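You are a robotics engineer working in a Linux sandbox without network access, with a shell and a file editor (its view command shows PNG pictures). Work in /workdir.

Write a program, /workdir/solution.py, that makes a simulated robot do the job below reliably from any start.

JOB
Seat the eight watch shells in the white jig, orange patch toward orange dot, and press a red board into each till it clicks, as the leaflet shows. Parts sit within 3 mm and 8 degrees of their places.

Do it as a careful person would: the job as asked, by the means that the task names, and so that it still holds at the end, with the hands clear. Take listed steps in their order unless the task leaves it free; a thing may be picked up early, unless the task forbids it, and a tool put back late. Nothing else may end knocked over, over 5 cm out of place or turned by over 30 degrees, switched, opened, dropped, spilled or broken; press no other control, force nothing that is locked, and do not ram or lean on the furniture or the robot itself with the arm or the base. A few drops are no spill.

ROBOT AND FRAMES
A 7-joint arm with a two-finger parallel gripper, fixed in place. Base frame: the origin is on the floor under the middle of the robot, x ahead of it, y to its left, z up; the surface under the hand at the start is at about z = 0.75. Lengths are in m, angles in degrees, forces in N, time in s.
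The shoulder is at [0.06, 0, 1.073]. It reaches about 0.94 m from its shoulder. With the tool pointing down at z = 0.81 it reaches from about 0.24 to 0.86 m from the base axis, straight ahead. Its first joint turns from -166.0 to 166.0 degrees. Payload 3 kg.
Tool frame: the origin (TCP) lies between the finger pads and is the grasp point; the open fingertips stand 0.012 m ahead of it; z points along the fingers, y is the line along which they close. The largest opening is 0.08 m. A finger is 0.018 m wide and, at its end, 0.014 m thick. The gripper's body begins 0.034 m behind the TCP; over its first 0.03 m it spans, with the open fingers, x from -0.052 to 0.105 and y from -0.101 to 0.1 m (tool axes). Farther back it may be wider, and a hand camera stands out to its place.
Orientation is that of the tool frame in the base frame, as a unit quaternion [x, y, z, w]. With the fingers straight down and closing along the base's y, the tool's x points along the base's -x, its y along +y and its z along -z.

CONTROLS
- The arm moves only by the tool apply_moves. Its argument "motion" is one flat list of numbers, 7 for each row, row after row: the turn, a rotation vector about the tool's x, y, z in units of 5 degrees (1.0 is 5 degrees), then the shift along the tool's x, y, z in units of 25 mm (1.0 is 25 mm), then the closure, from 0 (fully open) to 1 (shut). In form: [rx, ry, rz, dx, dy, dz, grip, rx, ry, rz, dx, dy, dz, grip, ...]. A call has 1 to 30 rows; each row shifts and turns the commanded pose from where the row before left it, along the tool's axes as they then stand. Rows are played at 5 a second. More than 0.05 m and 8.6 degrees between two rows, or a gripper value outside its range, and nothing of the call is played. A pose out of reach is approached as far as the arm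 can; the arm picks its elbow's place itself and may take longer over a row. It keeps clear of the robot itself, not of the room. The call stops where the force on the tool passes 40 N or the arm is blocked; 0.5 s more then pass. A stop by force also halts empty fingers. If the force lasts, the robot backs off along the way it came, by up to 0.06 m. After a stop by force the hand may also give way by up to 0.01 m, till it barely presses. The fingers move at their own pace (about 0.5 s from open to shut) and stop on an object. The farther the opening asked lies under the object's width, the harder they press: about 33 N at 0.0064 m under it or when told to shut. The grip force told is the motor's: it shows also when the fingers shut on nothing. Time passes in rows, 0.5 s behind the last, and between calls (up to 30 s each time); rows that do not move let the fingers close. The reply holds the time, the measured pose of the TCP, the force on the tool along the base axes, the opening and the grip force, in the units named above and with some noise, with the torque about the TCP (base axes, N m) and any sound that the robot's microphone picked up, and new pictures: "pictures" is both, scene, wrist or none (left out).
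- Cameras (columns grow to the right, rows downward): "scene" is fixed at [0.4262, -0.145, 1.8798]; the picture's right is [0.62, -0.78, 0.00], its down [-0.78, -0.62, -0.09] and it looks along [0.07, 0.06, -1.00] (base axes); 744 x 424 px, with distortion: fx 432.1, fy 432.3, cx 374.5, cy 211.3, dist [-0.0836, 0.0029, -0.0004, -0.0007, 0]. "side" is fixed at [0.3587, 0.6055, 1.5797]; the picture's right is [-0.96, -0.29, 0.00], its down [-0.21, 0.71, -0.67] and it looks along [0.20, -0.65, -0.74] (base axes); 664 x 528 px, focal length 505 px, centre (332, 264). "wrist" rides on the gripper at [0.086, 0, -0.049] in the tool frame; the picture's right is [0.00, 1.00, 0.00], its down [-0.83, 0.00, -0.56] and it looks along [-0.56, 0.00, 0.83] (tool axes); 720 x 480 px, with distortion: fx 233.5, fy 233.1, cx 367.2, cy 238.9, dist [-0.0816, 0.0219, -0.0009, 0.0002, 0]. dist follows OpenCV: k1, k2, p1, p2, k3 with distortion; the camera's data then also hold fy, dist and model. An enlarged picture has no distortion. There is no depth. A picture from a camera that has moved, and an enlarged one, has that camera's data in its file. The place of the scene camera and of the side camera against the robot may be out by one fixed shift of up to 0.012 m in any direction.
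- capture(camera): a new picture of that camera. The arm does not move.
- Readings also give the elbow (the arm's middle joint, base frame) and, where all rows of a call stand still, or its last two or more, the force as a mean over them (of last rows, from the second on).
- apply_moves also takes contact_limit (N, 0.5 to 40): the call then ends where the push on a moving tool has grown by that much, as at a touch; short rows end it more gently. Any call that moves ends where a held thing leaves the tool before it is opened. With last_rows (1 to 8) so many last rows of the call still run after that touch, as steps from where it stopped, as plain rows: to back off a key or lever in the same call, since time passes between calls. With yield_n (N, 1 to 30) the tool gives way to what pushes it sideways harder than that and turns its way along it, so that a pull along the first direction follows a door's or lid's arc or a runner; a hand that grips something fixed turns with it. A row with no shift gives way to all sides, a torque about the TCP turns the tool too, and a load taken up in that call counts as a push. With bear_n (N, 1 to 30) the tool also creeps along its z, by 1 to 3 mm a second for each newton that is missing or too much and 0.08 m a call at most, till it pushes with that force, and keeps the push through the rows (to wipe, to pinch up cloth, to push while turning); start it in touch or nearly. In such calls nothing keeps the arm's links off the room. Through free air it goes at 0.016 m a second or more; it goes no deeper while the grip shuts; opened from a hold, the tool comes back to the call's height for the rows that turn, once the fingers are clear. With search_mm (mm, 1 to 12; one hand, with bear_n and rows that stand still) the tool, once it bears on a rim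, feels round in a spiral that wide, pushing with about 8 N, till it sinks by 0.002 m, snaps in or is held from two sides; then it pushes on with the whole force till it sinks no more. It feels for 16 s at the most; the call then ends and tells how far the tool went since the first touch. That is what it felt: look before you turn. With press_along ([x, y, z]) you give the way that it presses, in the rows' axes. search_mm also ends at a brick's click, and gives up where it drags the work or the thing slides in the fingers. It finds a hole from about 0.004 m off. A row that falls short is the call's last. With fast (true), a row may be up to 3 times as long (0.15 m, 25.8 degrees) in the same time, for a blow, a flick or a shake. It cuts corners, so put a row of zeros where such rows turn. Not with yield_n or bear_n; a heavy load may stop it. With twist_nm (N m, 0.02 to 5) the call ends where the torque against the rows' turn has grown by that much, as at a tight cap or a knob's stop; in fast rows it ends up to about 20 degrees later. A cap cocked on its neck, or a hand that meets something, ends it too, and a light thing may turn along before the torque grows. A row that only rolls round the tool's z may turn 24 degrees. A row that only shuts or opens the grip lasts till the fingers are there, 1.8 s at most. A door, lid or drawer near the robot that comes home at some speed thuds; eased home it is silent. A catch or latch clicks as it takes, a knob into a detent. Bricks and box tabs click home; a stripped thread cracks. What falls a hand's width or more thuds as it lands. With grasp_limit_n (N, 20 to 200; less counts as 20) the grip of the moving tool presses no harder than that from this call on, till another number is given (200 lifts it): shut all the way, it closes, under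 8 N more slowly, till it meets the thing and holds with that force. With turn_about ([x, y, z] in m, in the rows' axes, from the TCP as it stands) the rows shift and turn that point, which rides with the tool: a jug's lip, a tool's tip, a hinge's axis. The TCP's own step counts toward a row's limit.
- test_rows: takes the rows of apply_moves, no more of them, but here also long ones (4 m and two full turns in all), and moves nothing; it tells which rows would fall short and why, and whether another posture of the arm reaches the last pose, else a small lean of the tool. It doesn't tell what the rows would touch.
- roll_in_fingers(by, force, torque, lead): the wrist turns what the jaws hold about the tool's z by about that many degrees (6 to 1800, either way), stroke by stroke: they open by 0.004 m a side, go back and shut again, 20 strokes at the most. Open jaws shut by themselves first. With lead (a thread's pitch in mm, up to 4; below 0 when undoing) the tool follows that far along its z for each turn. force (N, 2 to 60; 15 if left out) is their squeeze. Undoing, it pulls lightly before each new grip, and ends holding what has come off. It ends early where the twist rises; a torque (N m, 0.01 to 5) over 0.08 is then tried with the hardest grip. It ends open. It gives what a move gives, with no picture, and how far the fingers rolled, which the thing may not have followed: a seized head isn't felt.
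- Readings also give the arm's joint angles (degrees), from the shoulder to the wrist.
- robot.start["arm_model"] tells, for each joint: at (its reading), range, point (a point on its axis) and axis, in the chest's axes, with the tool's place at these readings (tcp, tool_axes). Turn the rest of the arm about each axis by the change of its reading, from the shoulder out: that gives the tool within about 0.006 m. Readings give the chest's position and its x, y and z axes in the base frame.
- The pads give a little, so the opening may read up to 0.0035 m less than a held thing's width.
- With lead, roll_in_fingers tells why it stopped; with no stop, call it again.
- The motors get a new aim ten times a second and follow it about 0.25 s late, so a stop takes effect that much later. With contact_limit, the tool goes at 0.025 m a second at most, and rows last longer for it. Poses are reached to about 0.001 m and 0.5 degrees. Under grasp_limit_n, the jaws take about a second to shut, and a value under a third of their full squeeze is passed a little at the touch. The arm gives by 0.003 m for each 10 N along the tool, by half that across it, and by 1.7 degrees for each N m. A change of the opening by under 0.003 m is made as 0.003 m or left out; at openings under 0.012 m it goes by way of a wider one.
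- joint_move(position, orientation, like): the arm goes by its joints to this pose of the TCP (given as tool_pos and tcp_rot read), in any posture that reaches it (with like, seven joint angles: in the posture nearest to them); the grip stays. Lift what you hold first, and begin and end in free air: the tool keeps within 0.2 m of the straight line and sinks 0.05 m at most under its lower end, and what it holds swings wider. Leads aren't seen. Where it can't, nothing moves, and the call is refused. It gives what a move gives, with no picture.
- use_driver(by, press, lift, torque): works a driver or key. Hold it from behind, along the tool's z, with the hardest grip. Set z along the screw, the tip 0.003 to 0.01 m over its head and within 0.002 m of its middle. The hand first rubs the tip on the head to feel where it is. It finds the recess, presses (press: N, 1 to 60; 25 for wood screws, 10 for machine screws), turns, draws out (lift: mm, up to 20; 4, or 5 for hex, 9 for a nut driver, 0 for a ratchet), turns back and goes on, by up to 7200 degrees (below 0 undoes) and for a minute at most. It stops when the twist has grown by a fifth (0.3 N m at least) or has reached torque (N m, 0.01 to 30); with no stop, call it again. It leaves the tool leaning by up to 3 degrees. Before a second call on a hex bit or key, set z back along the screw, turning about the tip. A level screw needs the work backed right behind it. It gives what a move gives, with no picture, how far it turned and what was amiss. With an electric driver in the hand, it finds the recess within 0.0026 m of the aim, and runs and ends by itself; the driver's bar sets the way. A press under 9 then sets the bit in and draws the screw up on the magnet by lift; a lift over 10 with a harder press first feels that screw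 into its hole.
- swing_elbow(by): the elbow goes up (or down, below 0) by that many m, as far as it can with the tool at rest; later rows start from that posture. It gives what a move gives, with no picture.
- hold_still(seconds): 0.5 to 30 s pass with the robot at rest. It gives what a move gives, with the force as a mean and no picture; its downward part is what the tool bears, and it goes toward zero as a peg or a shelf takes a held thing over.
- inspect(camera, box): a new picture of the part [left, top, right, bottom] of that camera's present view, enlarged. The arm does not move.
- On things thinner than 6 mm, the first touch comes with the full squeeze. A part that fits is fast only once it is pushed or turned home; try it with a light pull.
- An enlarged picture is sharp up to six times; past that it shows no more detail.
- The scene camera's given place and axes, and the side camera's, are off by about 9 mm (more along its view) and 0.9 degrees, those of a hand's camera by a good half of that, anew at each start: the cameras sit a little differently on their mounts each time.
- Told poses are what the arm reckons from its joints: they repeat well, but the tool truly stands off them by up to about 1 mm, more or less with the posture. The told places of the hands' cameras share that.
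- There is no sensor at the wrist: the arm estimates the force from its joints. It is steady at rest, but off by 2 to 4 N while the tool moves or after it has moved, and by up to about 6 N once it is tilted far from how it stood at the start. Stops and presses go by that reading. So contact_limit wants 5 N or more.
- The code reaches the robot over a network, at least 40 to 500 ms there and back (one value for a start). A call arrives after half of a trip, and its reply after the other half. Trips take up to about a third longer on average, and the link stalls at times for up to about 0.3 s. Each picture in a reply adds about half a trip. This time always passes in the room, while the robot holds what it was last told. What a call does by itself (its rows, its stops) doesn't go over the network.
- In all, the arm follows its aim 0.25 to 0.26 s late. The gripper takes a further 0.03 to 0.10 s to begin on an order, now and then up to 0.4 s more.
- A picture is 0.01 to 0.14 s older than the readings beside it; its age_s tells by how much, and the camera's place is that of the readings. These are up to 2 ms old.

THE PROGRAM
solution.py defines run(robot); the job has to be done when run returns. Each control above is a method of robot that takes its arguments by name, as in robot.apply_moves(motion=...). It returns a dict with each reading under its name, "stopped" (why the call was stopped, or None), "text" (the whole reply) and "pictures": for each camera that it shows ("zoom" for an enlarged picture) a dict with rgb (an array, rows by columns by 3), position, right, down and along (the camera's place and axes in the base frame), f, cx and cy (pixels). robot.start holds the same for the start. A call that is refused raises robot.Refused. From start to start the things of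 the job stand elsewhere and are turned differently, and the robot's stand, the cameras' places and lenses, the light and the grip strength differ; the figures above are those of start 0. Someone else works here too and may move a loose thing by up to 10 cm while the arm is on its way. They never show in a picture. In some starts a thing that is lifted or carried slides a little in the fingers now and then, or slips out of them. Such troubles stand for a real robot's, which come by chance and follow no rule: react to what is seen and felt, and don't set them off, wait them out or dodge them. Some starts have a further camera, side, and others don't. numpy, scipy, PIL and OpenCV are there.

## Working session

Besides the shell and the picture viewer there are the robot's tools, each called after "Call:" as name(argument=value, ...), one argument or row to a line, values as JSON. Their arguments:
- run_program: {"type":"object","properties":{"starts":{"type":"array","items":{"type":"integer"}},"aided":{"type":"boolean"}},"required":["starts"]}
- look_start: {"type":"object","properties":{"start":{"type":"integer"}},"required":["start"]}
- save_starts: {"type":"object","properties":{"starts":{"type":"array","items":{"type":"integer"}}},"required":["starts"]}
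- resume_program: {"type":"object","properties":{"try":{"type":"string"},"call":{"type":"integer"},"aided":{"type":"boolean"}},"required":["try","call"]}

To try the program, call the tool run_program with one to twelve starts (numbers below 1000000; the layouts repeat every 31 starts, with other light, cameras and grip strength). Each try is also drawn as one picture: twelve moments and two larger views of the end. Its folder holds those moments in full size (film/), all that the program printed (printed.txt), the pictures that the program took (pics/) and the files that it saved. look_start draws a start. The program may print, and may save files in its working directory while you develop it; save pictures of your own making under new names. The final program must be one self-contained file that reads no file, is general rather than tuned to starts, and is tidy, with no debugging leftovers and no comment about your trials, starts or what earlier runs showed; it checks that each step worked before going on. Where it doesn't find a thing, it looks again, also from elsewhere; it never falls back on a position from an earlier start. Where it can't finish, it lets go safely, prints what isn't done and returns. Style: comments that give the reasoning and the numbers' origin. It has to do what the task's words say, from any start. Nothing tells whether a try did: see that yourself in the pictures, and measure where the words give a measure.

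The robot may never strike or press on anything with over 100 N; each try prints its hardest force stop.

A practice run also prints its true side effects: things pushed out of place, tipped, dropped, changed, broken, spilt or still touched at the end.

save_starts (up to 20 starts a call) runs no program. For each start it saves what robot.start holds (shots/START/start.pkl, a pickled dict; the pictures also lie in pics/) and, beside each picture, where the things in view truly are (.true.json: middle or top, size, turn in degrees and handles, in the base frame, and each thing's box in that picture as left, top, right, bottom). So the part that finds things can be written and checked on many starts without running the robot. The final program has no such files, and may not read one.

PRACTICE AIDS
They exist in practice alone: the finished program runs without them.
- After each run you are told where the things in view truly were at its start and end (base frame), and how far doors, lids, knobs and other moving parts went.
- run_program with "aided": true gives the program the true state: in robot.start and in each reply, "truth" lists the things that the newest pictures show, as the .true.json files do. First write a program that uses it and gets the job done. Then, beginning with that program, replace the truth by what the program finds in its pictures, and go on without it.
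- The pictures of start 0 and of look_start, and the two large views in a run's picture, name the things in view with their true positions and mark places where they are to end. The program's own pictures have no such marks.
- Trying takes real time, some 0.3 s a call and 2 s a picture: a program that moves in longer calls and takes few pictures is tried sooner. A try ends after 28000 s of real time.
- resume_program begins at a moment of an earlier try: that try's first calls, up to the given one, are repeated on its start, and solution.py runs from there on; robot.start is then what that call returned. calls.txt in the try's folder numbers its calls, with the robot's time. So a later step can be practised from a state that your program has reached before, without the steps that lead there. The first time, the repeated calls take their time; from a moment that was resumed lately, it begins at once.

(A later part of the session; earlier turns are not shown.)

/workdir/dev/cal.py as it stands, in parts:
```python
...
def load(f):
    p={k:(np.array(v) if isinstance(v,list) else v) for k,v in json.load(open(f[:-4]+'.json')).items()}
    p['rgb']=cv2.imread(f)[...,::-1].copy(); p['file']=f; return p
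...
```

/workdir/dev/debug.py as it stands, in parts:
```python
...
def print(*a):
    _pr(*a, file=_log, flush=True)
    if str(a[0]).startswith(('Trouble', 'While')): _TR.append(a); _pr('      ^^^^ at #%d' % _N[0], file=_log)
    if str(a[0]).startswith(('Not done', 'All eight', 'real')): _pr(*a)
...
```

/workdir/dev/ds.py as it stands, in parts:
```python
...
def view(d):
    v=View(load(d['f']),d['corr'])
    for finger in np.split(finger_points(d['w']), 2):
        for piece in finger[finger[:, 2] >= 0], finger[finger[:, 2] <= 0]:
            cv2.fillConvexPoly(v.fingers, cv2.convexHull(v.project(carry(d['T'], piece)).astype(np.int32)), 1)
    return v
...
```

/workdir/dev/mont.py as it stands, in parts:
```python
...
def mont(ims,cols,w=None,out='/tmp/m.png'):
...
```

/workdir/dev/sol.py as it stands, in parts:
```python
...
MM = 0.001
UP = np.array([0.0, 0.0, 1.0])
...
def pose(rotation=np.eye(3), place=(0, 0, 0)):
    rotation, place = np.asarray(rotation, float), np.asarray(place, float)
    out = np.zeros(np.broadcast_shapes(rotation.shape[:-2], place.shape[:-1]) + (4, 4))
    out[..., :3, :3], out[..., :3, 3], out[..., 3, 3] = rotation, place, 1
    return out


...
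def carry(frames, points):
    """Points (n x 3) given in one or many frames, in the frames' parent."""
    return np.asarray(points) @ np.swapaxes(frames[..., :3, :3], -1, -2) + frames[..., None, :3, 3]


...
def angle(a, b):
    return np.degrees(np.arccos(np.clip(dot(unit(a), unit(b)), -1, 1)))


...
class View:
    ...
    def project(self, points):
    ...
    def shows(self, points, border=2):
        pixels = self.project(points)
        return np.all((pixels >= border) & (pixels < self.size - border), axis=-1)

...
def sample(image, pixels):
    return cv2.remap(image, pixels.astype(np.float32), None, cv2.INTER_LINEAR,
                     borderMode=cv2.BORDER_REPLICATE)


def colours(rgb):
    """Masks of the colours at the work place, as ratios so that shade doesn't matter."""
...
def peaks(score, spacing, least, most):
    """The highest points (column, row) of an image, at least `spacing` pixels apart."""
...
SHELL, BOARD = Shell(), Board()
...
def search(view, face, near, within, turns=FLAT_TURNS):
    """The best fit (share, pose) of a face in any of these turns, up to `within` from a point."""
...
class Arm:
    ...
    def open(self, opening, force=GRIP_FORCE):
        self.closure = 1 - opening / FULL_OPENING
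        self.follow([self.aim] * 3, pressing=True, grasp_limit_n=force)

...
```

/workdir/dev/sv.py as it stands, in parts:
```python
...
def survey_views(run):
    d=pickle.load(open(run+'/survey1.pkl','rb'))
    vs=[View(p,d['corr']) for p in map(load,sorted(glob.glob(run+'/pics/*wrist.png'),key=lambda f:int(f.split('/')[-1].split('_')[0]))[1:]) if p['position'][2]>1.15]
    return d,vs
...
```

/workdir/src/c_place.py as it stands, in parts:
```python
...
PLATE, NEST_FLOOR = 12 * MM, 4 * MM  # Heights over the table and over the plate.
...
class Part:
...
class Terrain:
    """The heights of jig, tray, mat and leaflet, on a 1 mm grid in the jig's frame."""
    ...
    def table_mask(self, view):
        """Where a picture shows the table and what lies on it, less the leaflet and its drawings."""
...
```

```bash
cd /workdir && for s in 1 2 3 4; do echo "=== $s"; grep -E "UPSET|TRUTH|GRIPPED|Trouble|While|WORK|look_at .*(None|tilt ([4-9][0-9]|1[0-9][0-9])\.)|set_aside \[.*tilt ([4-9][0-9]|1[0-9][0-9])\.|SURVEY" runs/045_start$s/log.txt | sed 's/blue .*parts//' | cut -c1-220; done
```

```text
=== 1
 120.2 #63    survey SURVEY  Counter({'board': 8, 'shell': 8})
@@ UPSET board [501.5 208.1 870.5] yaw -156.3 tilt 101.5 [9.9, 69.9, 4.5, 59.9, 26.0, 135.2, 23.6]
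@@ UPSET shell [491.4 174.  836.6] yaw 102.4 tilt 97.2 [58.7, 44.4, -12.6, 111.6, -50.7, 93.9, -24.7]
@@ UPSET board [612.2 120.7 840. ] yaw 53.9 tilt 98.1 [53.9, 43.4, -18.4, 116.0, -82.5, 75.9, -23.4]
@@ UPSET shell [530.7 118.1 852. ] yaw 43.1 tilt 103.1 [29.3, 70.2, -4.7, 58.9, -26.6, 137.7, -25.0]
@@ UPSET board [ 641.3 -142.2  866.9] yaw -58.8 tilt 101.6 [21.1, 48.9, -14.9, 105.6, -77.0, 82.3, -28.0]
@@ UPSET shell [ 513.  -241.2  824.4] yaw 56.7 tilt 97.0 [12.6, 51.3, -19.3, 102.9, -49.1, 90.9, -30.3]
@@ TRUTH bare watch shell [0.431, 0.154, 0.755] -85.0 180
@@ TRUTH red watch board [0.478, 0.126, 0.752] -75.0 155
@@ TRUTH red watch board [0.692, -0.167, 0.77] -21.0 75
@@ ======== WORK at #151
 417.0 #192    look_at shell near [0.43  0.155 0.756]: [429.7 153.  760.2] yaw 94.9 tilt 179.3 share 0.91
 442.5 #202    survey SURVEY  Counter({'shell': 8, 'board': 7})
 525.7 #241    look_at board near [0.467 0.134 0.754]: [467.5 134.9 758.3] yaw -75.5 tilt 154.9 share 0.94
 583.7 #256    look_at board near [0.467 0.135 0.755]: [467.6 134.5 758.4] yaw -75.4 tilt 154.8 share 0.94
 645.5 #270    look_at board near [0.468 0.135 0.755]: [467.4 134.5 758.1] yaw -75.5 tilt 155.0 share 0.95
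@@  675.9 #275 GRIPPED fallen board [467.4 134.5 758.1] yaw -75.5 tilt 155.0 pitch -18 roll -5 w 16.0 rest [ 0.   0.  15.3] yaw -18.2 tilt 71.4
@@ 1073.1 #490 GRIPPED fallen shell [428.6 153.1 758.4] yaw 94.9 tilt 176.5 pitch -18 roll -0 w 37.8 rest [ 0.   0.  16.2] yaw -90.0 tilt 98.5
Trouble: no loose board is to be seen.
1505.3 #751    survey SURVEY  Counter({'shell': 8, 'board': 7})
Trouble: no loose board is to be seen.
1535.3 #765    survey SURVEY  Counter({'shell': 8, 'board': 7})
Trouble: no loose board is to be seen.
1555.5 #774    survey SURVEY  Counter({'shell': 8, 'board': 7})
Trouble: no loose board is to be seen.
1586.3 #788    survey SURVEY  Counter({'shell': 8, 'board': 7})
Trouble: no loose board is to be seen.
1608.2 #799    survey SURVEY  Counter({'shell': 8, 'board': 7})
Trouble: no loose board is to be seen.
@@ TRUTH red watch board [0.692, -0.167, 0.77] -21.0 75
=== 2
 115.2 #61    survey SURVEY  Counter({'board': 8, 'shell': 8})
@@ UPSET board [ 515.3 -233.3  849.1] yaw -59.6 tilt 92.4 [13.6, 49.2, -19.8, 104.5, -47.3, 86.8, -30.8]
@@ UPSET shell [568.4 199.5 835.6] yaw 120.0 tilt 98.9 [55.9, 44.5, -11.6, 112.5, -72.3, 85.5, -25.2]
@@ UPSET board [ 621.5 -171.1  837.8] yaw -164.8 tilt 101.3 [-35.6, 64.4, -6.3, 73.9, 63.0, 118.6, 33.1]
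Trouble stopped in row 11: the held thing left the tool; the commanded pose is now the measured one
 566.2 #306    survey SURVEY  Counter({'board': 8, 'shell': 8})
@@ UPSET board [ 617.1 -224.8  849.9] yaw -25.8 tilt 93.2 [7.5, 44.6, -9.9, 110.2, -82.8, 75.8, -26.5]
@@ UPSET shell [579.8  39.1 842.1] yaw -57.7 tilt 102.0 [-25.4, 61.9, 13.0, 79.1, 41.1, 114.5, 34.0]
@@ ======== WORK at #339
 714.3 #382    survey SURVEY  Counter({'board': 8, 'shell': 8})
=== 3
 111.5 #59    survey SURVEY  Counter({'board': 8, 'shell': 8})
@@ UPSET board [635.1 163.5 840.2] yaw -10.6 tilt 92.5 [49.3, 59.1, -16.8, 85.5, -51.4, 89.8, -37.9]
@@ UPSET shell [368.7 506.3 839.1] yaw 170.4 tilt 98.4 [97.6, 46.4, -19.0, 110.2, -77.0, 77.1, -26.6]
Trouble the hand touched something on its way to the board
 375.5 #194    survey SURVEY  Counter({'board': 8, 'shell': 8})
@@ UPSET shell [609.5 229.3 855.9] yaw 103.2 tilt 104.0 [-5.7, 50.5, 6.7, 99.8, 75.7, 95.3, 30.1]
@@ UPSET board [702.4 242.  849.7] yaw 12.9 tilt 93.4 [52.3, 54.3, -17.7, 94.0, -79.8, 68.9, -34.9]
@@ UPSET shell [407.2 390.2 856.7] yaw 149.7 tilt 108.6 [83.4, 45.0, -9.4, 114.5, -74.4, 96.0, -21.9]
@@ TRUTH bare watch shell [0.387, 0.402, 0.755] 151.0 180
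@@ TRUTH red watch board [0.688, 0.285, 0.751] 20.0 156
@@ ======== WORK at #243
 540.5 #263    look_at board near [0.684 0.276 0.756]: [680.2 274.4 758.9] yaw 20.1 tilt 155.8 share 0.87
 610.0 #296    survey SURVEY  Counter({'board': 8, 'shell': 7})
Trouble: the hand touched something on its way to the shell.
 873.8 #454    look_at board near [0.684 0.276 0.756]: [680.2 274.2 758.9] yaw 19.9 tilt 156.5 share 0.91
 916.5 #466    look_at board near [0.663 0.285 0.756]: [679.5 274.2 759.7] yaw 20.1 tilt 156.2 share 0.88
 956.4 #478    survey SURVEY  Counter({'board': 8, 'shell': 7})
Trouble: no loose shell is to be seen.
1202.8 #609    look_at board near [0.684 0.273 0.756]: [680.2 274.1 759.3] yaw 20.0 tilt 156.0 share 0.90
1245.2 #621    look_at board near [0.66  0.283 0.756]: [679.9 274.3 759.2] yaw 19.8 tilt 156.3 share 0.89
1297.3 #639    look_at shell near [0.385 0.398 0.756]: [386.5 400.6 760.9] yaw 154.9 tilt 179.8 share 0.89
1297.3 #639    survey SURVEY  Counter({'shell': 8, 'board': 8})
@@ 1328.0 #647 GRIPPED fallen shell [388.  398.6 759.6] yaw -25.3 tilt 178.6 pitch -18 roll 0 w 31.7 rest [ 0.   0.  19.7] yaw 180.0 tilt 103.4
1918.7 #989    look_at board near [0.68  0.274 0.756]: [680.  274.  758.8] yaw 19.8 tilt 156.2 share 0.92
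@@ 1938.4 #993 GRIPPED fallen board [680.  274.  758.8] yaw 19.8 tilt 156.2 pitch -12 roll -0 w 16.3 rest [ 0.   0.  15.8] yaw -27.3 tilt 78.2
=== 4
 117.1 #53    look_at shell near [ 0.603 -0.163  0.756]: [ 631.3 -190.7  766. ] yaw -82.6 tilt 163.0 share 0.68
 155.4 #74    survey SURVEY  Counter({'board': 8, 'shell': 8})
Trouble stopped in row 18: the held thing left the tool; the commanded pose is now the measured one
 317.0 #155    survey SURVEY  Counter({'board': 8, 'shell': 8})
@@ UPSET shell [ 506.6 -166.6  839.2] yaw -115.7 tilt 101.5 [-38.4, 42.5, -9.5, 117.4, 72.7, 102.7, 17.5]
@@ UPSET board [ 444.4 -233.3  831.6] yaw -12.5 tilt 93.7 [-52.2, 52.9, 2.3, 91.1, 39.0, 109.5, 23.4]
@@ UPSET shell [ 467.6 -246.7  835.8] yaw 180.0 tilt 98.5 [-5.4, 66.7, -19.6, 69.3, -16.1, 125.8, -29.2]
@@ UPSET board [482.4  95.8 857. ] yaw -27.8 tilt 93.9 [44.0, 39.8, -5.6, 117.8, -52.2, 92.5, -20.2]
 491.1 #229    look_at shell near [0.629 0.301 0.754]: None share 0.36
Trouble the shell is no longer where it was
 576.3 #272    look_at shell near [ 0.607 -0.163  0.756]: None share 0.60
 613.3 #290    survey SURVEY  Counter({'board': 8, 'shell': 8})
@@ ======== WORK at #293
 700.4 #334    look_at shell near [ 0.605 -0.165  0.756]: None share 0.59
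 737.1 #353    survey SURVEY  Counter({'board': 8, 'shell': 8})
```

```bash
cd /workdir && ls runs/045_start1/pics | head -30; head -30 runs/045_start1/calls.txt; cat dev/sv.py; cat dev/base.py; cat runs/045_start1/pics/$(ls runs/045_start1/pics | grep wrist.json | head -1)
```

```text
000_scene.json
000_scene.png
000_side.json
000_side.png
000_wrist.json
000_wrist.png
001_scene.json
001_scene.png
003_wrist.json
003_wrist.png
007_wrist.json
007_wrist.png
009_wrist.json
009_wrist.png
013_wrist.json
013_wrist.png
015_wrist.json
015_wrist.png
018_wrist.json
018_wrist.png
021_wrist.json
021_wrist.png
024_wrist.json
024_wrist.png
029_wrist.json
029_wrist.png
031_wrist.json
031_wrist.png
036_wrist.json
036_wrist.png
1 0.9 s capture
2 5.2 s apply_moves
3 5.4 s capture
4 8.6 s apply_moves
5 9.7 s swing_elbow
6 9.9 s capture
7 13.6 s apply_moves
8 13.8 s capture
9 20.7 s apply_moves
10 20.9 s capture
11 23.9 s apply_moves
12 24.2 s capture
13 28.9 s apply_moves
14 29.1 s capture
15 34.1 s apply_moves
16 34.4 s capture
17 37.6 s apply_moves
18 39.0 s swing_elbow
19 39.2 s capture
20 41.2 s apply_moves
21 46.0 s apply_moves
22 46.2 s capture
23 50.4 s apply_moves
24 50.6 s capture
25 57.3 s apply_moves
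26 58.4 s apply_moves
27 59.5 s swing_elbow
28 59.7 s capture
29 64.4 s apply_moves
30 65.4 s swing_elbow
import sys,glob,pickle; sys.path.insert(0,'/workdir/dev')
from sol import *
from cal import load; from mont import mont
np.set_printoptions(suppress=True,linewidth=200)
def survey_views(run):
    d=pickle.load(open(run+'/survey1.pkl','rb'))
    vs=[View(p,d['corr']) for p in map(load,sorted(glob.glob(run+'/pics/*wrist.png'),key=lambda f:int(f.split('/')[-1].split('_')[0]))[1:]) if p['position'][2]>1.15]
    return d,vs
if __name__=='__main__':
    d,vs=survey_views(sys.argv[1]);k=int(sys.argv[2]) if len(sys.argv)>2 else 0;vs=vs[3*k:3*k+3]
    t=Terrain(d['jig'],vs);ims=[];ms=[]
    for v in vs:
        im=cv2.resize(np.uint8(v.rgb[:330,:,::-1]),None,fx=1.3,fy=1.3)
        for k,p in t.sightings(v): cv2.circle(im,tuple((v.project(p)*1.3).astype(int)),16,(0,255,255) if k is SHELL else (255,0,255),1)
        soft=cv2.GaussianBlur(v.rgb,(0,0),0.7)[:330];m=colours(soft);br=soft.max(2)
        M=np.zeros(soft.shape,np.uint8);M[m['table']]=(80,80,0);M[m['blue']]=(200,0,0);M[m['pale']]=200;M[br<0.55*np.median(br[m['table']])]=0;M[m['red']]=(0,0,255);M[m['orange']]=(0,160,255)
        ims+=[im,cv2.resize(M,None,fx=1.3,fy=1.3,interpolation=0)]
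    mont(ims,2)
import numpy as np, cv2, pickle
from scipy.spatial.transform import Rotation as Rot

def down_rot(yaw):
    # tool z down; tool x points along -(cos yaw, sin yaw)
    return Rot.from_euler('z', yaw, degrees=True).as_matrix() @ np.diag([-1.0, 1.0, -1.0])

class Arm:
    def __init__(s, robot):
        s.r = robot; s.last = robot.start; s.grip = 0.0
    @property
    def p(s): return np.array(s.last['tool_pos'], float)
    @property
    def R(s): return Rot.from_quat(s.last['tcp_rot']).as_matrix()
    def rows(s, p, R, step=0.045, turn=8.0, grip=None, p0=None, R0=None):
        if grip is not None: s.grip = grip
        p0 = s.p if p0 is None else p0; R0 = s.R if R0 is None else R0
        rv = Rot.from_matrix(R0.T @ R).as_rotvec()
        n = int(max(1, np.ceil(np.linalg.norm(p - p0) / step), np.ceil(np.degrees(np.linalg.norm(rv)) / turn)))
        out = []
        for i in range(n):
            Ri = R0 @ Rot.from_rotvec(rv * i / n).as_matrix()
            out.append([*(np.degrees(rv) / n / 5), *(Ri.T @ (p - p0) / n / 0.025), s.grip])
        return out
    def play(s, rows, **k):
        for i in range(0, len(rows), 30):
            s.last = s.r.apply_moves(motion=[float(v) for r in rows[i:i+30] for v in r], **k)
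            if s.last['stopped']: print('STOP', s.last['stopped']); break
        return s.last
    def go(s, p, R, step=0.045, grip=None, **k):
        p = np.array(p, float)
        r = s.play(s.rows(p, R, step, grip=grip), **k)
        print('go', p.round(4), 'err', ((s.p - p) * 1000).round(1), np.degrees(Rot.from_matrix(R.T @ s.R).as_rotvec()).round(2), 't', r['time_s'], r['joint angles'])
        return r

def project(pic, P):
    P = np.atleast_2d(P) - pic['position']
    x = P @ pic['right'] / (P @ pic['along']); y = P @ pic['down'] / (P @ pic['along'])
    if 'dist' in pic and pic['dist'] is not None:
        k1, k2, p1, p2, k3 = pic['dist']; r2 = x*x + y*y; g = 1 + k1*r2 + k2*r2**2 + k3*r2**3
        x, y = x*g + 2*p1*x*y + p2*(r2+2*x*x), y*g + p1*(r2+2*y*y) + 2*p2*x*y
    return np.stack([pic['f']*x + pic['cx'], pic.get('fy', pic['f'])*y + pic['cy']], -1)

def zoom(robot, cam, pic, P, half):
    pts = np.array(P) + half*np.array([[1,1,0],[1,-1,0],[-1,1,0],[-1,-1,0]])
    uv = project(pic, pts); h, w = pic['rgb'].shape[:2]
    box = [max(0,uv[:,0].min()), max(0,uv[:,1].min()), min(w,uv[:,0].max()), min(h,uv[:,1].max())]
    r = robot.inspect(camera=cam, box=[int(b) for b in box])
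    z = r['pictures']['zoom']

    return r

LOG = []
def keep(tag, a, r):
    for c, p in r['pictures'].items():
        q = dict(p); q['rgb'] = cv2.imencode('.png', p['rgb'])[1]
        LOG.append(dict(tag=tag, cam=c, pic=q, p=a.p, R=a.R, w=a.last['gripper_width'], truth=r.get('truth')))
def dump():
    pickle.dump(LOG, open('log.pkl', 'wb'))
def settle(a, n=2, **k):
    return a.play([[0]*6+[a.grip]]*n, **k)
def look(a, tag, P, yaw, tilt, back, up, half, full=True):
    # camera 'back' behind and 'up' over P
    R = down_rot(yaw) @ Rot.from_euler('y', tilt, degrees=True).as_matrix()
    d = np.array([np.cos(np.radians(yaw)), np.sin(np.radians(yaw)), 0])
    c = np.array(P) - back*d + [0, 0, up]
    p = c - R @ np.array([0.086, 0, -0.049])
    assert p[2] > 0.79, p
    a.go(p, R)
    r = settle(a, pictures='wrist'); print('  settled', ((a.p-p)*1000).round(1)); keep(tag+'_full', a, r)
    if half: keep(tag, a, zoom(a.r, 'wrist', r['pictures']['wrist'], P, half))
    return r
{"position": [0.3536, 0.3011, 1.1127], "right": [-0.0006, 1.0, 0.0003], "down": [0.8266, 0.0003, 0.5628], "along": [0.5628, 0.0006, -0.8266], "f": 233.5, "cx": 367.2, "cy": 238.9, "fy": 233.1, "dist": [-0.0816, 0.0219, -0.0009, 0.0002, 0], "model": "radial", "age_s": 0.111}
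```

```bash
cd /workdir && cat > dev/sg.py <<'EOF'
import sys, re; sys.path.insert(0, '/workdir/dev')
from sv import *
def scores(t, view, K):
    across = (np.arange(-half, half, 2) * MM for half in t.MIDDLE)
    grid = carry(t.jig, np.dstack(np.meshgrid(*across, [6 * MM - PLATE])))
    pixels = view.project(grid)
    allowed = ((sample(t.table_mask(view), pixels) > 0.5) & view.shows(grid) & (angle(view.pose[:3, 3] - grid, UP) < 52))
    top = sample(cv2.GaussianBlur(view.rgb, (0, 0), 0.6), pixels)
    masks, brightness = colours(top), top.max(axis=2)
    dark = brightness < 0.7 * cv2.morphologyEx(brightness, cv2.MORPH_CLOSE, np.ones((K, K)))
    ring = np.float32(abs(norm(np.indices((25, 25)) - 12, axis=0) - 8.5) < 0.5)
    wall = cv2.filter2D(cv2.dilate(np.float32(dark), np.ones((3, 3))), -1, ring / ring.sum())
    red, grey = (cv2.GaussianBlur(np.float32(masks[name]), (0, 0), size) for name, size in (("red", 5), ("pale", 3)))
    return grid, red * allowed, grey * wall ** 2 * allowed, top
def cases(pattern):
    for run in sorted(glob.glob(pattern)):
        d, vs = survey_views(run)
        fallen = [(BOARD if 'board' in l else SHELL, np.array(eval(re.search(r'\[.*\]', l)[0]))) for l in open(run + '/log.txt') if 'TRUTH' in l]
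        for k in range(len(vs) // 3):
            try: d = pickle.load(open(run + '/survey%d.pkl' % (k + 1), 'rb'))
            except FileNotFoundError: continue
            parts = [Part(BOARD if n == 'board' else SHELL, p, nest) for n, p, nest in d['parts']]
            yield run, k, Terrain(d['jig'], vs[3 * k:3 * k + 3]), vs[3 * k:3 * k + 3], parts, fallen
if __name__ == '__main__':
  for run, k, t, vs, parts, fallen in cases(sys.argv[1]):
    for kind, K in ((BOARD, 11), (SHELL, 11), (SHELL, 21)):
        true, odd, false = {}, {}, []
        for v in vs:
            grid, red, sh, top = scores(t, v, K); sc = red if kind is BOARD else sh
            for c, r in peaks(sc, 15, 0.02 if kind is BOARD else 0.1, 30):
                p = grid[r, c]; s = round(float(sc[r, c]), 2)
                o = [i for i, (kk, q) in enumerate(fallen) if kk is kind and norm((q - p)[:2]) < 0.03]
                n = [i for i, q in enumerate(parts) if q.kind is kind and norm((q.place - p)[:2]) < 0.025]
                if o: odd.setdefault(o[0], []).append(s)
                elif n: true[n[0]] = max(true.get(n[0], 0), s) if parts[n[0]].nest is None else 1
                elif kind is BOARD or not any(norm(q.body - p, axis=1).min() < 0.01 for q in parts): false.append((s, p[:2].round(2).tolist()))
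        print(run[5:], k, kind.name, K, 'least true', min(true.values(), default=None), 'fallen', list(odd.values()), 'false', sorted(false)[::-1][:4])
EOF
python3 dev/sg.py 'runs/045_*'
```

```text
045_start1 0 board 11 least true 0.57 fallen [] false [(0.06, [0.57, -0.34]), (0.06, [0.49, -0.09]), (0.06, [0.49, -0.1]), (0.06, [0.49, -0.11])]
045_start1 0 shell 11 least true 0.93 fallen [] false [(0.23, [0.58, 0.15]), (0.21, [0.63, -0.09]), (0.21, [0.6, -0.09]), (0.2, [0.64, 0.16])]
045_start1 0 shell 21 least true 0.93 fallen [] false [(0.39, [0.6, -0.12]), (0.27, [0.63, -0.1]), (0.25, [0.58, 0.13]), (0.22, [0.68, -0.07])]
045_start1 1 board 11 least true 0.09 fallen [[0.58, 0.06, 0.42, 0.03, 0.02, 0.44, 0.04, 0.02], [0.03]] false [(0.06, [0.55, -0.11]), (0.06, [0.54, -0.12]), (0.06, [0.49, -0.09]), (0.06, [0.49, -0.11])]
045_start1 1 shell 11 least true 0.93 fallen [[0.21, 0.44, 0.24]] false [(0.27, [0.58, 0.13]), (0.23, [0.7, -0.16]), (0.23, [0.65, 0.13]), (0.21, [0.65, 0.09])]
045_start1 1 shell 21 least true 0.93 fallen [[0.97, 0.97, 0.96]] false [(0.41, [0.69, -0.16]), (0.3, [0.48, 0.11]), (0.27, [0.58, 0.13]), (0.25, [0.65, 0.13])]
045_start1 2 board 11 least true 1 fallen [] false [(0.14, [0.65, 0.05]), (0.14, [0.64, 0.18]), (0.14, [0.64, -0.02]), (0.14, [0.58, 0.18])]
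045_start1 2 shell 11 least true 1 fallen [] false [(0.53, [0.57, 0.13]), (0.48, [0.58, 0.05]), (0.43, [0.64, 0.06]), (0.4, [0.65, -0.02])]
045_start1 2 shell 21 least true 1 fallen [] false [(0.59, [0.57, 0.13]), (0.53, [0.57, 0.06]), (0.51, [0.64, 0.06]), (0.48, [0.57, -0.01])]
045_start1 3 board 11 least true 1 fallen [] false [(0.18, [0.65, 0.12]), (0.15, [0.58, 0.19]), (0.15, [0.58, 0.12]), (0.14, [0.64, -0.02])]
045_start1 3 shell 11 least true 1 fallen [] false [(0.48, [0.64, 0.13]), (0.48, [0.64, 0.06]), (0.48, [0.57, 0.06]), (0.45, [0.58, -0.01])]
045_start1 3 shell 21 least true 1 fallen [] false [(0.59, [0.64, 0.13]), (0.53, [0.65, 0.12]), (0.53, [0.64, 0.06]), (0.53, [0.57, 0.11])]
045_start1 4 board 11 least true 1 fallen [] false [(0.16, [0.58, 0.04]), (0.15, [0.64, -0.02]), (0.14, [0.67, 0.1]), (0.14, [0.66, 0.12])]
045_start1 4 shell 11 least true 1 fallen [] false [(0.45, [0.57, 0.04]), (0.43, [0.65, -0.01]), (0.43, [0.58, -0.01]), (0.4, [0.65, -0.03])]
045_start1 4 shell 21 least true 1 fallen [] false [(0.53, [0.65, -0.03]), (0.53, [0.58, 0.04]), (0.53, [0.57, 0.06]), (0.51, [0.65, 0.05])]
045_start1 5 board 11 least true 1 fallen [] false [(0.17, [0.65, 0.19]), (0.16, [0.64, -0.02]), (0.14, [0.58, 0.18]), (0.13, [0.57, 0.05])]
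045_start1 5 shell 11 least true 1 fallen [] false [(0.45, [0.64, 0.06]), (0.45, [0.57, 0.06]), (0.43, [0.57, -0.02]), (0.4, [0.65, -0.02])]
045_start1 5 shell 21 least true 1 fallen [] false [(0.53, [0.64, 0.06]), (0.51, [0.64, 0.13]), (0.51, [0.64, 0.12]), (0.51, [0.57, 0.06])]
045_start1 6 board 11 least true 1 fallen [] false [(0.17, [0.58, 0.11]), (0.16, [0.65, 0.04]), (0.15, [0.64, -0.02]), (0.14, [0.57, 0.18])]
045_start1 6 shell 11 least true 1 fallen [] false [(0.51, [0.64, 0.13]), (0.48, [0.57, 0.06]), (0.45, [0.65, 0.06]), (0.45, [0.57, -0.02])]
045_start1 6 shell 21 least true 1 fallen [] false [(0.59, [0.64, 0.13]), (0.53, [0.57, 0.06]), (0.51, [0.65, 0.06]), (0.51, [0.64, 0.12])]
045_start2 0 board 11 least true 0.45 fallen [] false [(0.13, [0.78, -0.4]), (0.08, [0.58, 0.03]), (0.05, [0.71, -0.34]), (0.05, [0.7, -0.35])]
045_start2 0 shell 11 least true 0.94 fallen [] false [(0.19, [0.62, -0.09]), (0.16, [0.7, -0.0]), (0.12, [0.65, -0.08]), (0.12, [0.62, 0.14])]
045_start2 0 shell 21 least true 0.94 fallen [] false [(0.27, [0.7, 0.0]), (0.24, [0.68, -0.1]), (0.24, [0.66, -0.1]), (0.22, [0.58, -0.09])]
045_start2 1 board 11 least true 0.5 fallen [] false [(0.16, [0.48, -0.24]), (0.06, [0.63, -0.15]), (0.05, [0.63, -0.15]), (0.05, [0.62, -0.11])]
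045_start2 1 shell 11 least true 0.94 fallen [] false [(0.22, [0.61, -0.1]), (0.21, [0.63, -0.09]), (0.15, [0.69, 0.14]), (0.13, [0.67, 0.1])]
045_start2 1 shell 21 least true 0.94 fallen [] false [(0.29, [0.69, 0.13]), (0.28, [0.58, -0.09]), (0.27, [0.66, -0.1]), (0.27, [0.63, 0.13])]
045_start2 2 board 11 least true 0.46 fallen [] false [(0.07, [0.55, -0.05]), (0.06, [0.63, -0.15]), (0.06, [0.62, -0.11]), (0.05, [0.63, -0.1])]
045_start2 2 shell 11 least true 0.95 fallen [] false [(0.22, [0.61, -0.1]), (0.21, [0.67, 0.1]), (0.21, [0.62, -0.1]), (0.19, [0.62, -0.1])]
045_start2 2 shell 21 least true 0.95 fallen [] false [(0.29, [0.68, 0.13]), (0.28, [0.58, -0.09]), (0.27, [0.66, 0.1]), (0.27, [0.63, 0.13])]
045_start3 0 board 11 least true 0.49 fallen [] false [(0.07, [0.61, 0.38]), (0.06, [0.94, 0.24]), (0.06, [0.91, 0.25]), (0.06, [0.76, 0.31])]
045_start3 0 shell 11 least true 0.95 fallen [] false [(0.22, [0.65, 0.37]), (0.18, [0.6, 0.34]), (0.13, [0.5, 0.55]), (0.12, [0.5, 0.45])]
045_start3 0 shell 21 least true 0.95 fallen [] false [(0.22, [0.57, 0.54]), (0.21, [0.65, 0.38]), (0.2, [-0.05, 0.78]), (0.18, [0.6, 0.33])]
045_start3 1 board 11 least true 0.5 fallen [] false [(0.1, [0.67, 0.13]), (0.08, [0.7, 0.08]), (0.07, [0.7, 0.05]), (0.07, [0.69, 0.05])]
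045_start3 1 shell 11 least true 0.95 fallen [] false [(0.18, [0.42, 0.47]), (0.15, [0.46, 0.5]), (0.14, [-0.07, 0.76]), (0.13, [0.5, 0.55])]
045_start3 1 shell 21 least true 0.95 fallen [] false [(0.26, [0.56, 0.54]), (0.21, [0.43, 0.45]), (0.21, [0.43, 0.45]), (0.2, [0.46, 0.5])]
045_start3 2 board 11 least true 0.52 fallen [[0.6, 0.07, 0.06, 0.61, 0.06]] false [(0.13, [0.66, 0.28]), (0.09, [0.66, 0.26]), (0.08, [0.71, 0.26]), (0.07, [0.91, 0.25])]
045_start3 2 shell 11 least true 0.96 fallen [[0.37, 0.49, 0.84]] false [(0.2, [0.46, 0.5]), (0.2, [0.43, 0.46]), (0.15, [-0.06, 0.78]), (0.13, [0.6, 0.34])]
045_start3 2 shell 21 least true 0.96 fallen [[0.99, 0.99, 0.99]] false [(0.2, [0.44, 0.52]), (0.19, [0.44, 0.45]), (0.19, [-0.06, 0.77]), (0.18, [0.49, 0.4])]
045_start3 3 board 11 least true 0.12 fallen [[0.57, 0.09, 0.04, 0.29, 0.59, 0.06]] false [(0.11, [0.49, 0.54]), (0.09, [0.66, 0.26]), (0.09, [0.47, 0.6]), (0.08, [0.71, 0.08])]
045_start3 3 shell 11 least true 0.95 fallen [[0.31, 0.4, 0.98]] false [(0.29, [0.55, 0.5]), (0.29, [0.52, 0.55]), (0.27, [0.57, 0.49]), (0.2, [0.61, 0.45])]
045_start3 3 shell 21 least true 0.95 fallen [[0.99, 0.98, 0.98]] false [(0.43, [0.62, 0.45]), (0.43, [0.56, 0.54]), (0.4, [0.52, 0.55]), (0.38, [0.61, 0.45])]
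045_start3 4 board 11 least true 0.1 fallen [[0.52, 0.06, 0.58, 0.24, 0.07, 0.54, 0.07, 0.05, 0.04]] false [(0.17, [0.62, 0.15]), (0.1, [0.67, 0.13]), (0.1, [0.66, 0.28]), (0.1, [0.47, 0.6])]
045_start3 4 shell 11 least true 1 fallen [[0.87, 0.61, 0.98]] false [(0.4, [0.51, 0.56]), (0.25, [0.62, 0.45]), (0.25, [0.61, 0.46]), (0.25, [0.52, 0.54])]
045_start3 4 shell 21 least true 1 fallen [[0.98, 0.98, 0.98]] false [(1.0, [0.42, 0.54]), (0.45, [0.55, 0.55]), (0.37, [0.56, 0.54]), (0.31, [0.62, 0.44])]
045_start4 0 board 11 least true 0.54 fallen [] false [(0.06, [0.42, -0.29]), (0.05, [0.59, -0.48]), (0.05, [0.54, -0.03]), (0.05, [0.51, -0.04])]
045_start4 0 shell 11 least true 0.41 fallen [] false [(0.96, [0.45, 0.34]), (0.95, [0.45, 0.34]), (0.45, [0.6, -0.16]), (0.23, [0.68, -0.06])]
045_start4 0 shell 21 least true 0.46 fallen [] false [(0.96, [0.45, 0.34]), (0.95, [0.45, 0.34]), (0.48, [0.6, -0.16]), (0.38, [0.54, -0.08])]
045_start4 1 board 11 least true 0.54 fallen [] false [(0.07, [0.42, -0.29]), (0.06, [0.43, -0.19]), (0.05, [0.72, -0.1]), (0.05, [0.59, -0.48])]
045_start4 1 shell 11 least true 0.9 fallen [] false [(0.44, [0.61, -0.16]), (0.28, [0.68, -0.06]), (0.25, [0.58, 0.08]), (0.23, [0.64, -0.14])]
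045_start4 1 shell 21 least true 0.9 fallen [] false [(0.33, [0.58, 0.08]), (0.28, [0.68, -0.06]), (0.27, [0.58, 0.01]), (0.25, [0.65, 0.08])]
045_start4 2 board 11 least true 0.53 fallen [] false [(0.08, [0.54, 0.04]), (0.08, [0.42, -0.25]), (0.07, [0.52, 0.09]), (0.07, [0.46, -0.23])]
045_start4 2 shell 11 least true 0.94 fallen [] false [(0.48, [0.61, -0.16]), (0.34, [0.53, -0.14]), (0.27, [0.55, 0.09]), (0.24, [0.43, -0.29])]
045_start4 2 shell 21 least true 0.94 fallen [] false [(0.54, [0.61, -0.16]), (0.34, [0.53, -0.14]), (0.31, [0.55, 0.09]), (0.29, [0.44, -0.29])]
045_start4 3 board 11 least true 0.55 fallen [] false [(0.08, [0.54, 0.04]), (0.06, [0.55, 0.06]), (0.06, [0.52, 0.09]), (0.06, [0.52, 0.09])]
045_start4 3 shell 11 least true 0.93 fallen [] false [(0.4, [0.6, -0.16]), (0.31, [0.53, -0.14]), (0.27, [0.55, 0.09]), (0.25, [0.58, 0.08])]
045_start4 3 shell 21 least true 0.93 fallen [] false [(0.45, [0.61, -0.16]), (0.33, [0.55, 0.09]), (0.31, [0.55, 0.07]), (0.31, [0.53, -0.14])]
```

```bash
cd /workdir && grep -E "look_at shell near \[ ?0.3[789]" runs/045_start3/log.txt; cat > dev/sh.py <<'EOF'
import sys; sys.path.insert(0, '/workdir/dev')
from sv import *
d, vs = survey_views(sys.argv[1]); P = np.array(eval(sys.argv[2])); ims = []
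for v in vs[3:]:
    if not v.shows(P): continue
    c = v.project(P); im = cv2.getRectSubPix(np.uint8(v.rgb), (50, 40), tuple(map(float, c.round())))
    m = colours(cv2.GaussianBlur(np.float32(im), (0, 0), 0.6)); M = np.zeros(im.shape, np.uint8); M[m['table']] = (80, 80, 0); M[m['blue']] = (200, 0, 0); M[m['pale']] = 200; M[m['red']] = (0, 0, 255); M[m['orange']] = (0, 160, 255)
    ims += [cv2.resize(np.hstack([im[..., ::-1], M]), None, fx=4, fy=4, interpolation=0)]
mont(ims[:12], 3)
EOF
python3 dev/sh.py runs/045_start1 "[0.692,-0.167,0.76]"
```

```text
 587.1 #283    look_at shell near [0.387 0.402 0.756]: [405.3 440.9 750.6] yaw 178.2 tilt 0.4 share 0.97
 947.9 #474    look_at shell near [0.387 0.402 0.756]: [405.4 440.9 750.9] yaw 178.2 tilt 0.4 share 0.99
1297.3 #639    look_at shell near [0.385 0.398 0.756]: [386.5 400.6 760.9] yaw 154.9 tilt 179.8 share 0.89
```

View /workdir/dev/x.png

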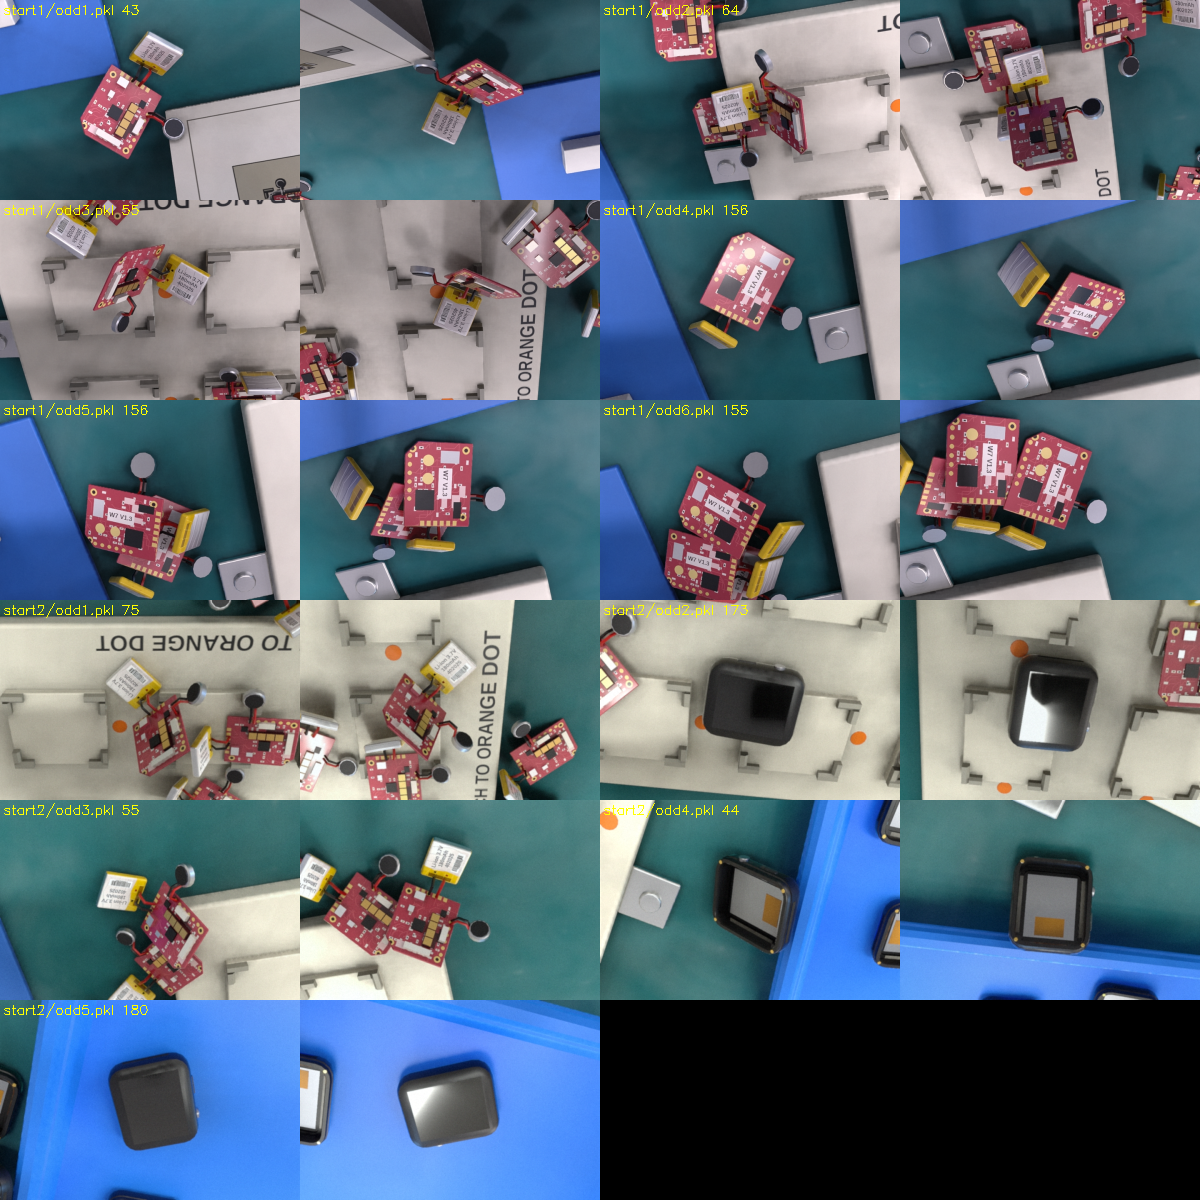

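```bash
cd /workdir && cat dev/mont.py; ls -lat /tmp/*.png pics | head
```

```text
import sys,cv2,numpy as np
def mont(ims,cols,w=None,out='/tmp/m.png'):
    ims=[cv2.imread(i) if isinstance(i,str) else i for i in ims]
    if w: ims=[cv2.resize(i,(w,int(i.shape[0]*w/i.shape[1])),interpolation=cv2.INTER_AREA if w<i.shape[1] else cv2.INTER_CUBIC) for i in ims]
    H=max(i.shape[0] for i in ims);W=max(i.shape[1] for i in ims)
    rows=(len(ims)+cols-1)//cols
    M=np.zeros((H*rows,W*cols,3),np.uint8)
    for k,i in enumerate(ims):
        if i.ndim==2: i=cv2.cvtColor(i,cv2.COLOR_GRAY2BGR)
        M[k//cols*H:k//cols*H+i.shape[0],k%cols*W:k%cols*W+i.shape[1]]=i
    cv2.imwrite(out,M)
if __name__=='__main__':
    mont(sys.argv[3:],int(sys.argv[1]),int(sys.argv[2]) or None)
-rw-r--r-- 1 agent agent  247910 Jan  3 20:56 /tmp/m.png
-rw-r--r-- 1 agent agent 3264698 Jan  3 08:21 /tmp/scenes.png
-rw-r--r-- 1 agent agent 2591273 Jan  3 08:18 /tmp/b.png
-rw-r--r-- 1 agent agent 1580507 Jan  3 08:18 /tmp/a.png
-rw-r--r-- 1 agent agent 1636709 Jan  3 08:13 /tmp/c.png

pics:
total 8
drwxr-xr-x 13 agent agent 4096 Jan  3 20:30 ..
drwxr-xr-x  2 agent agent 4096 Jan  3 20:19 .
```

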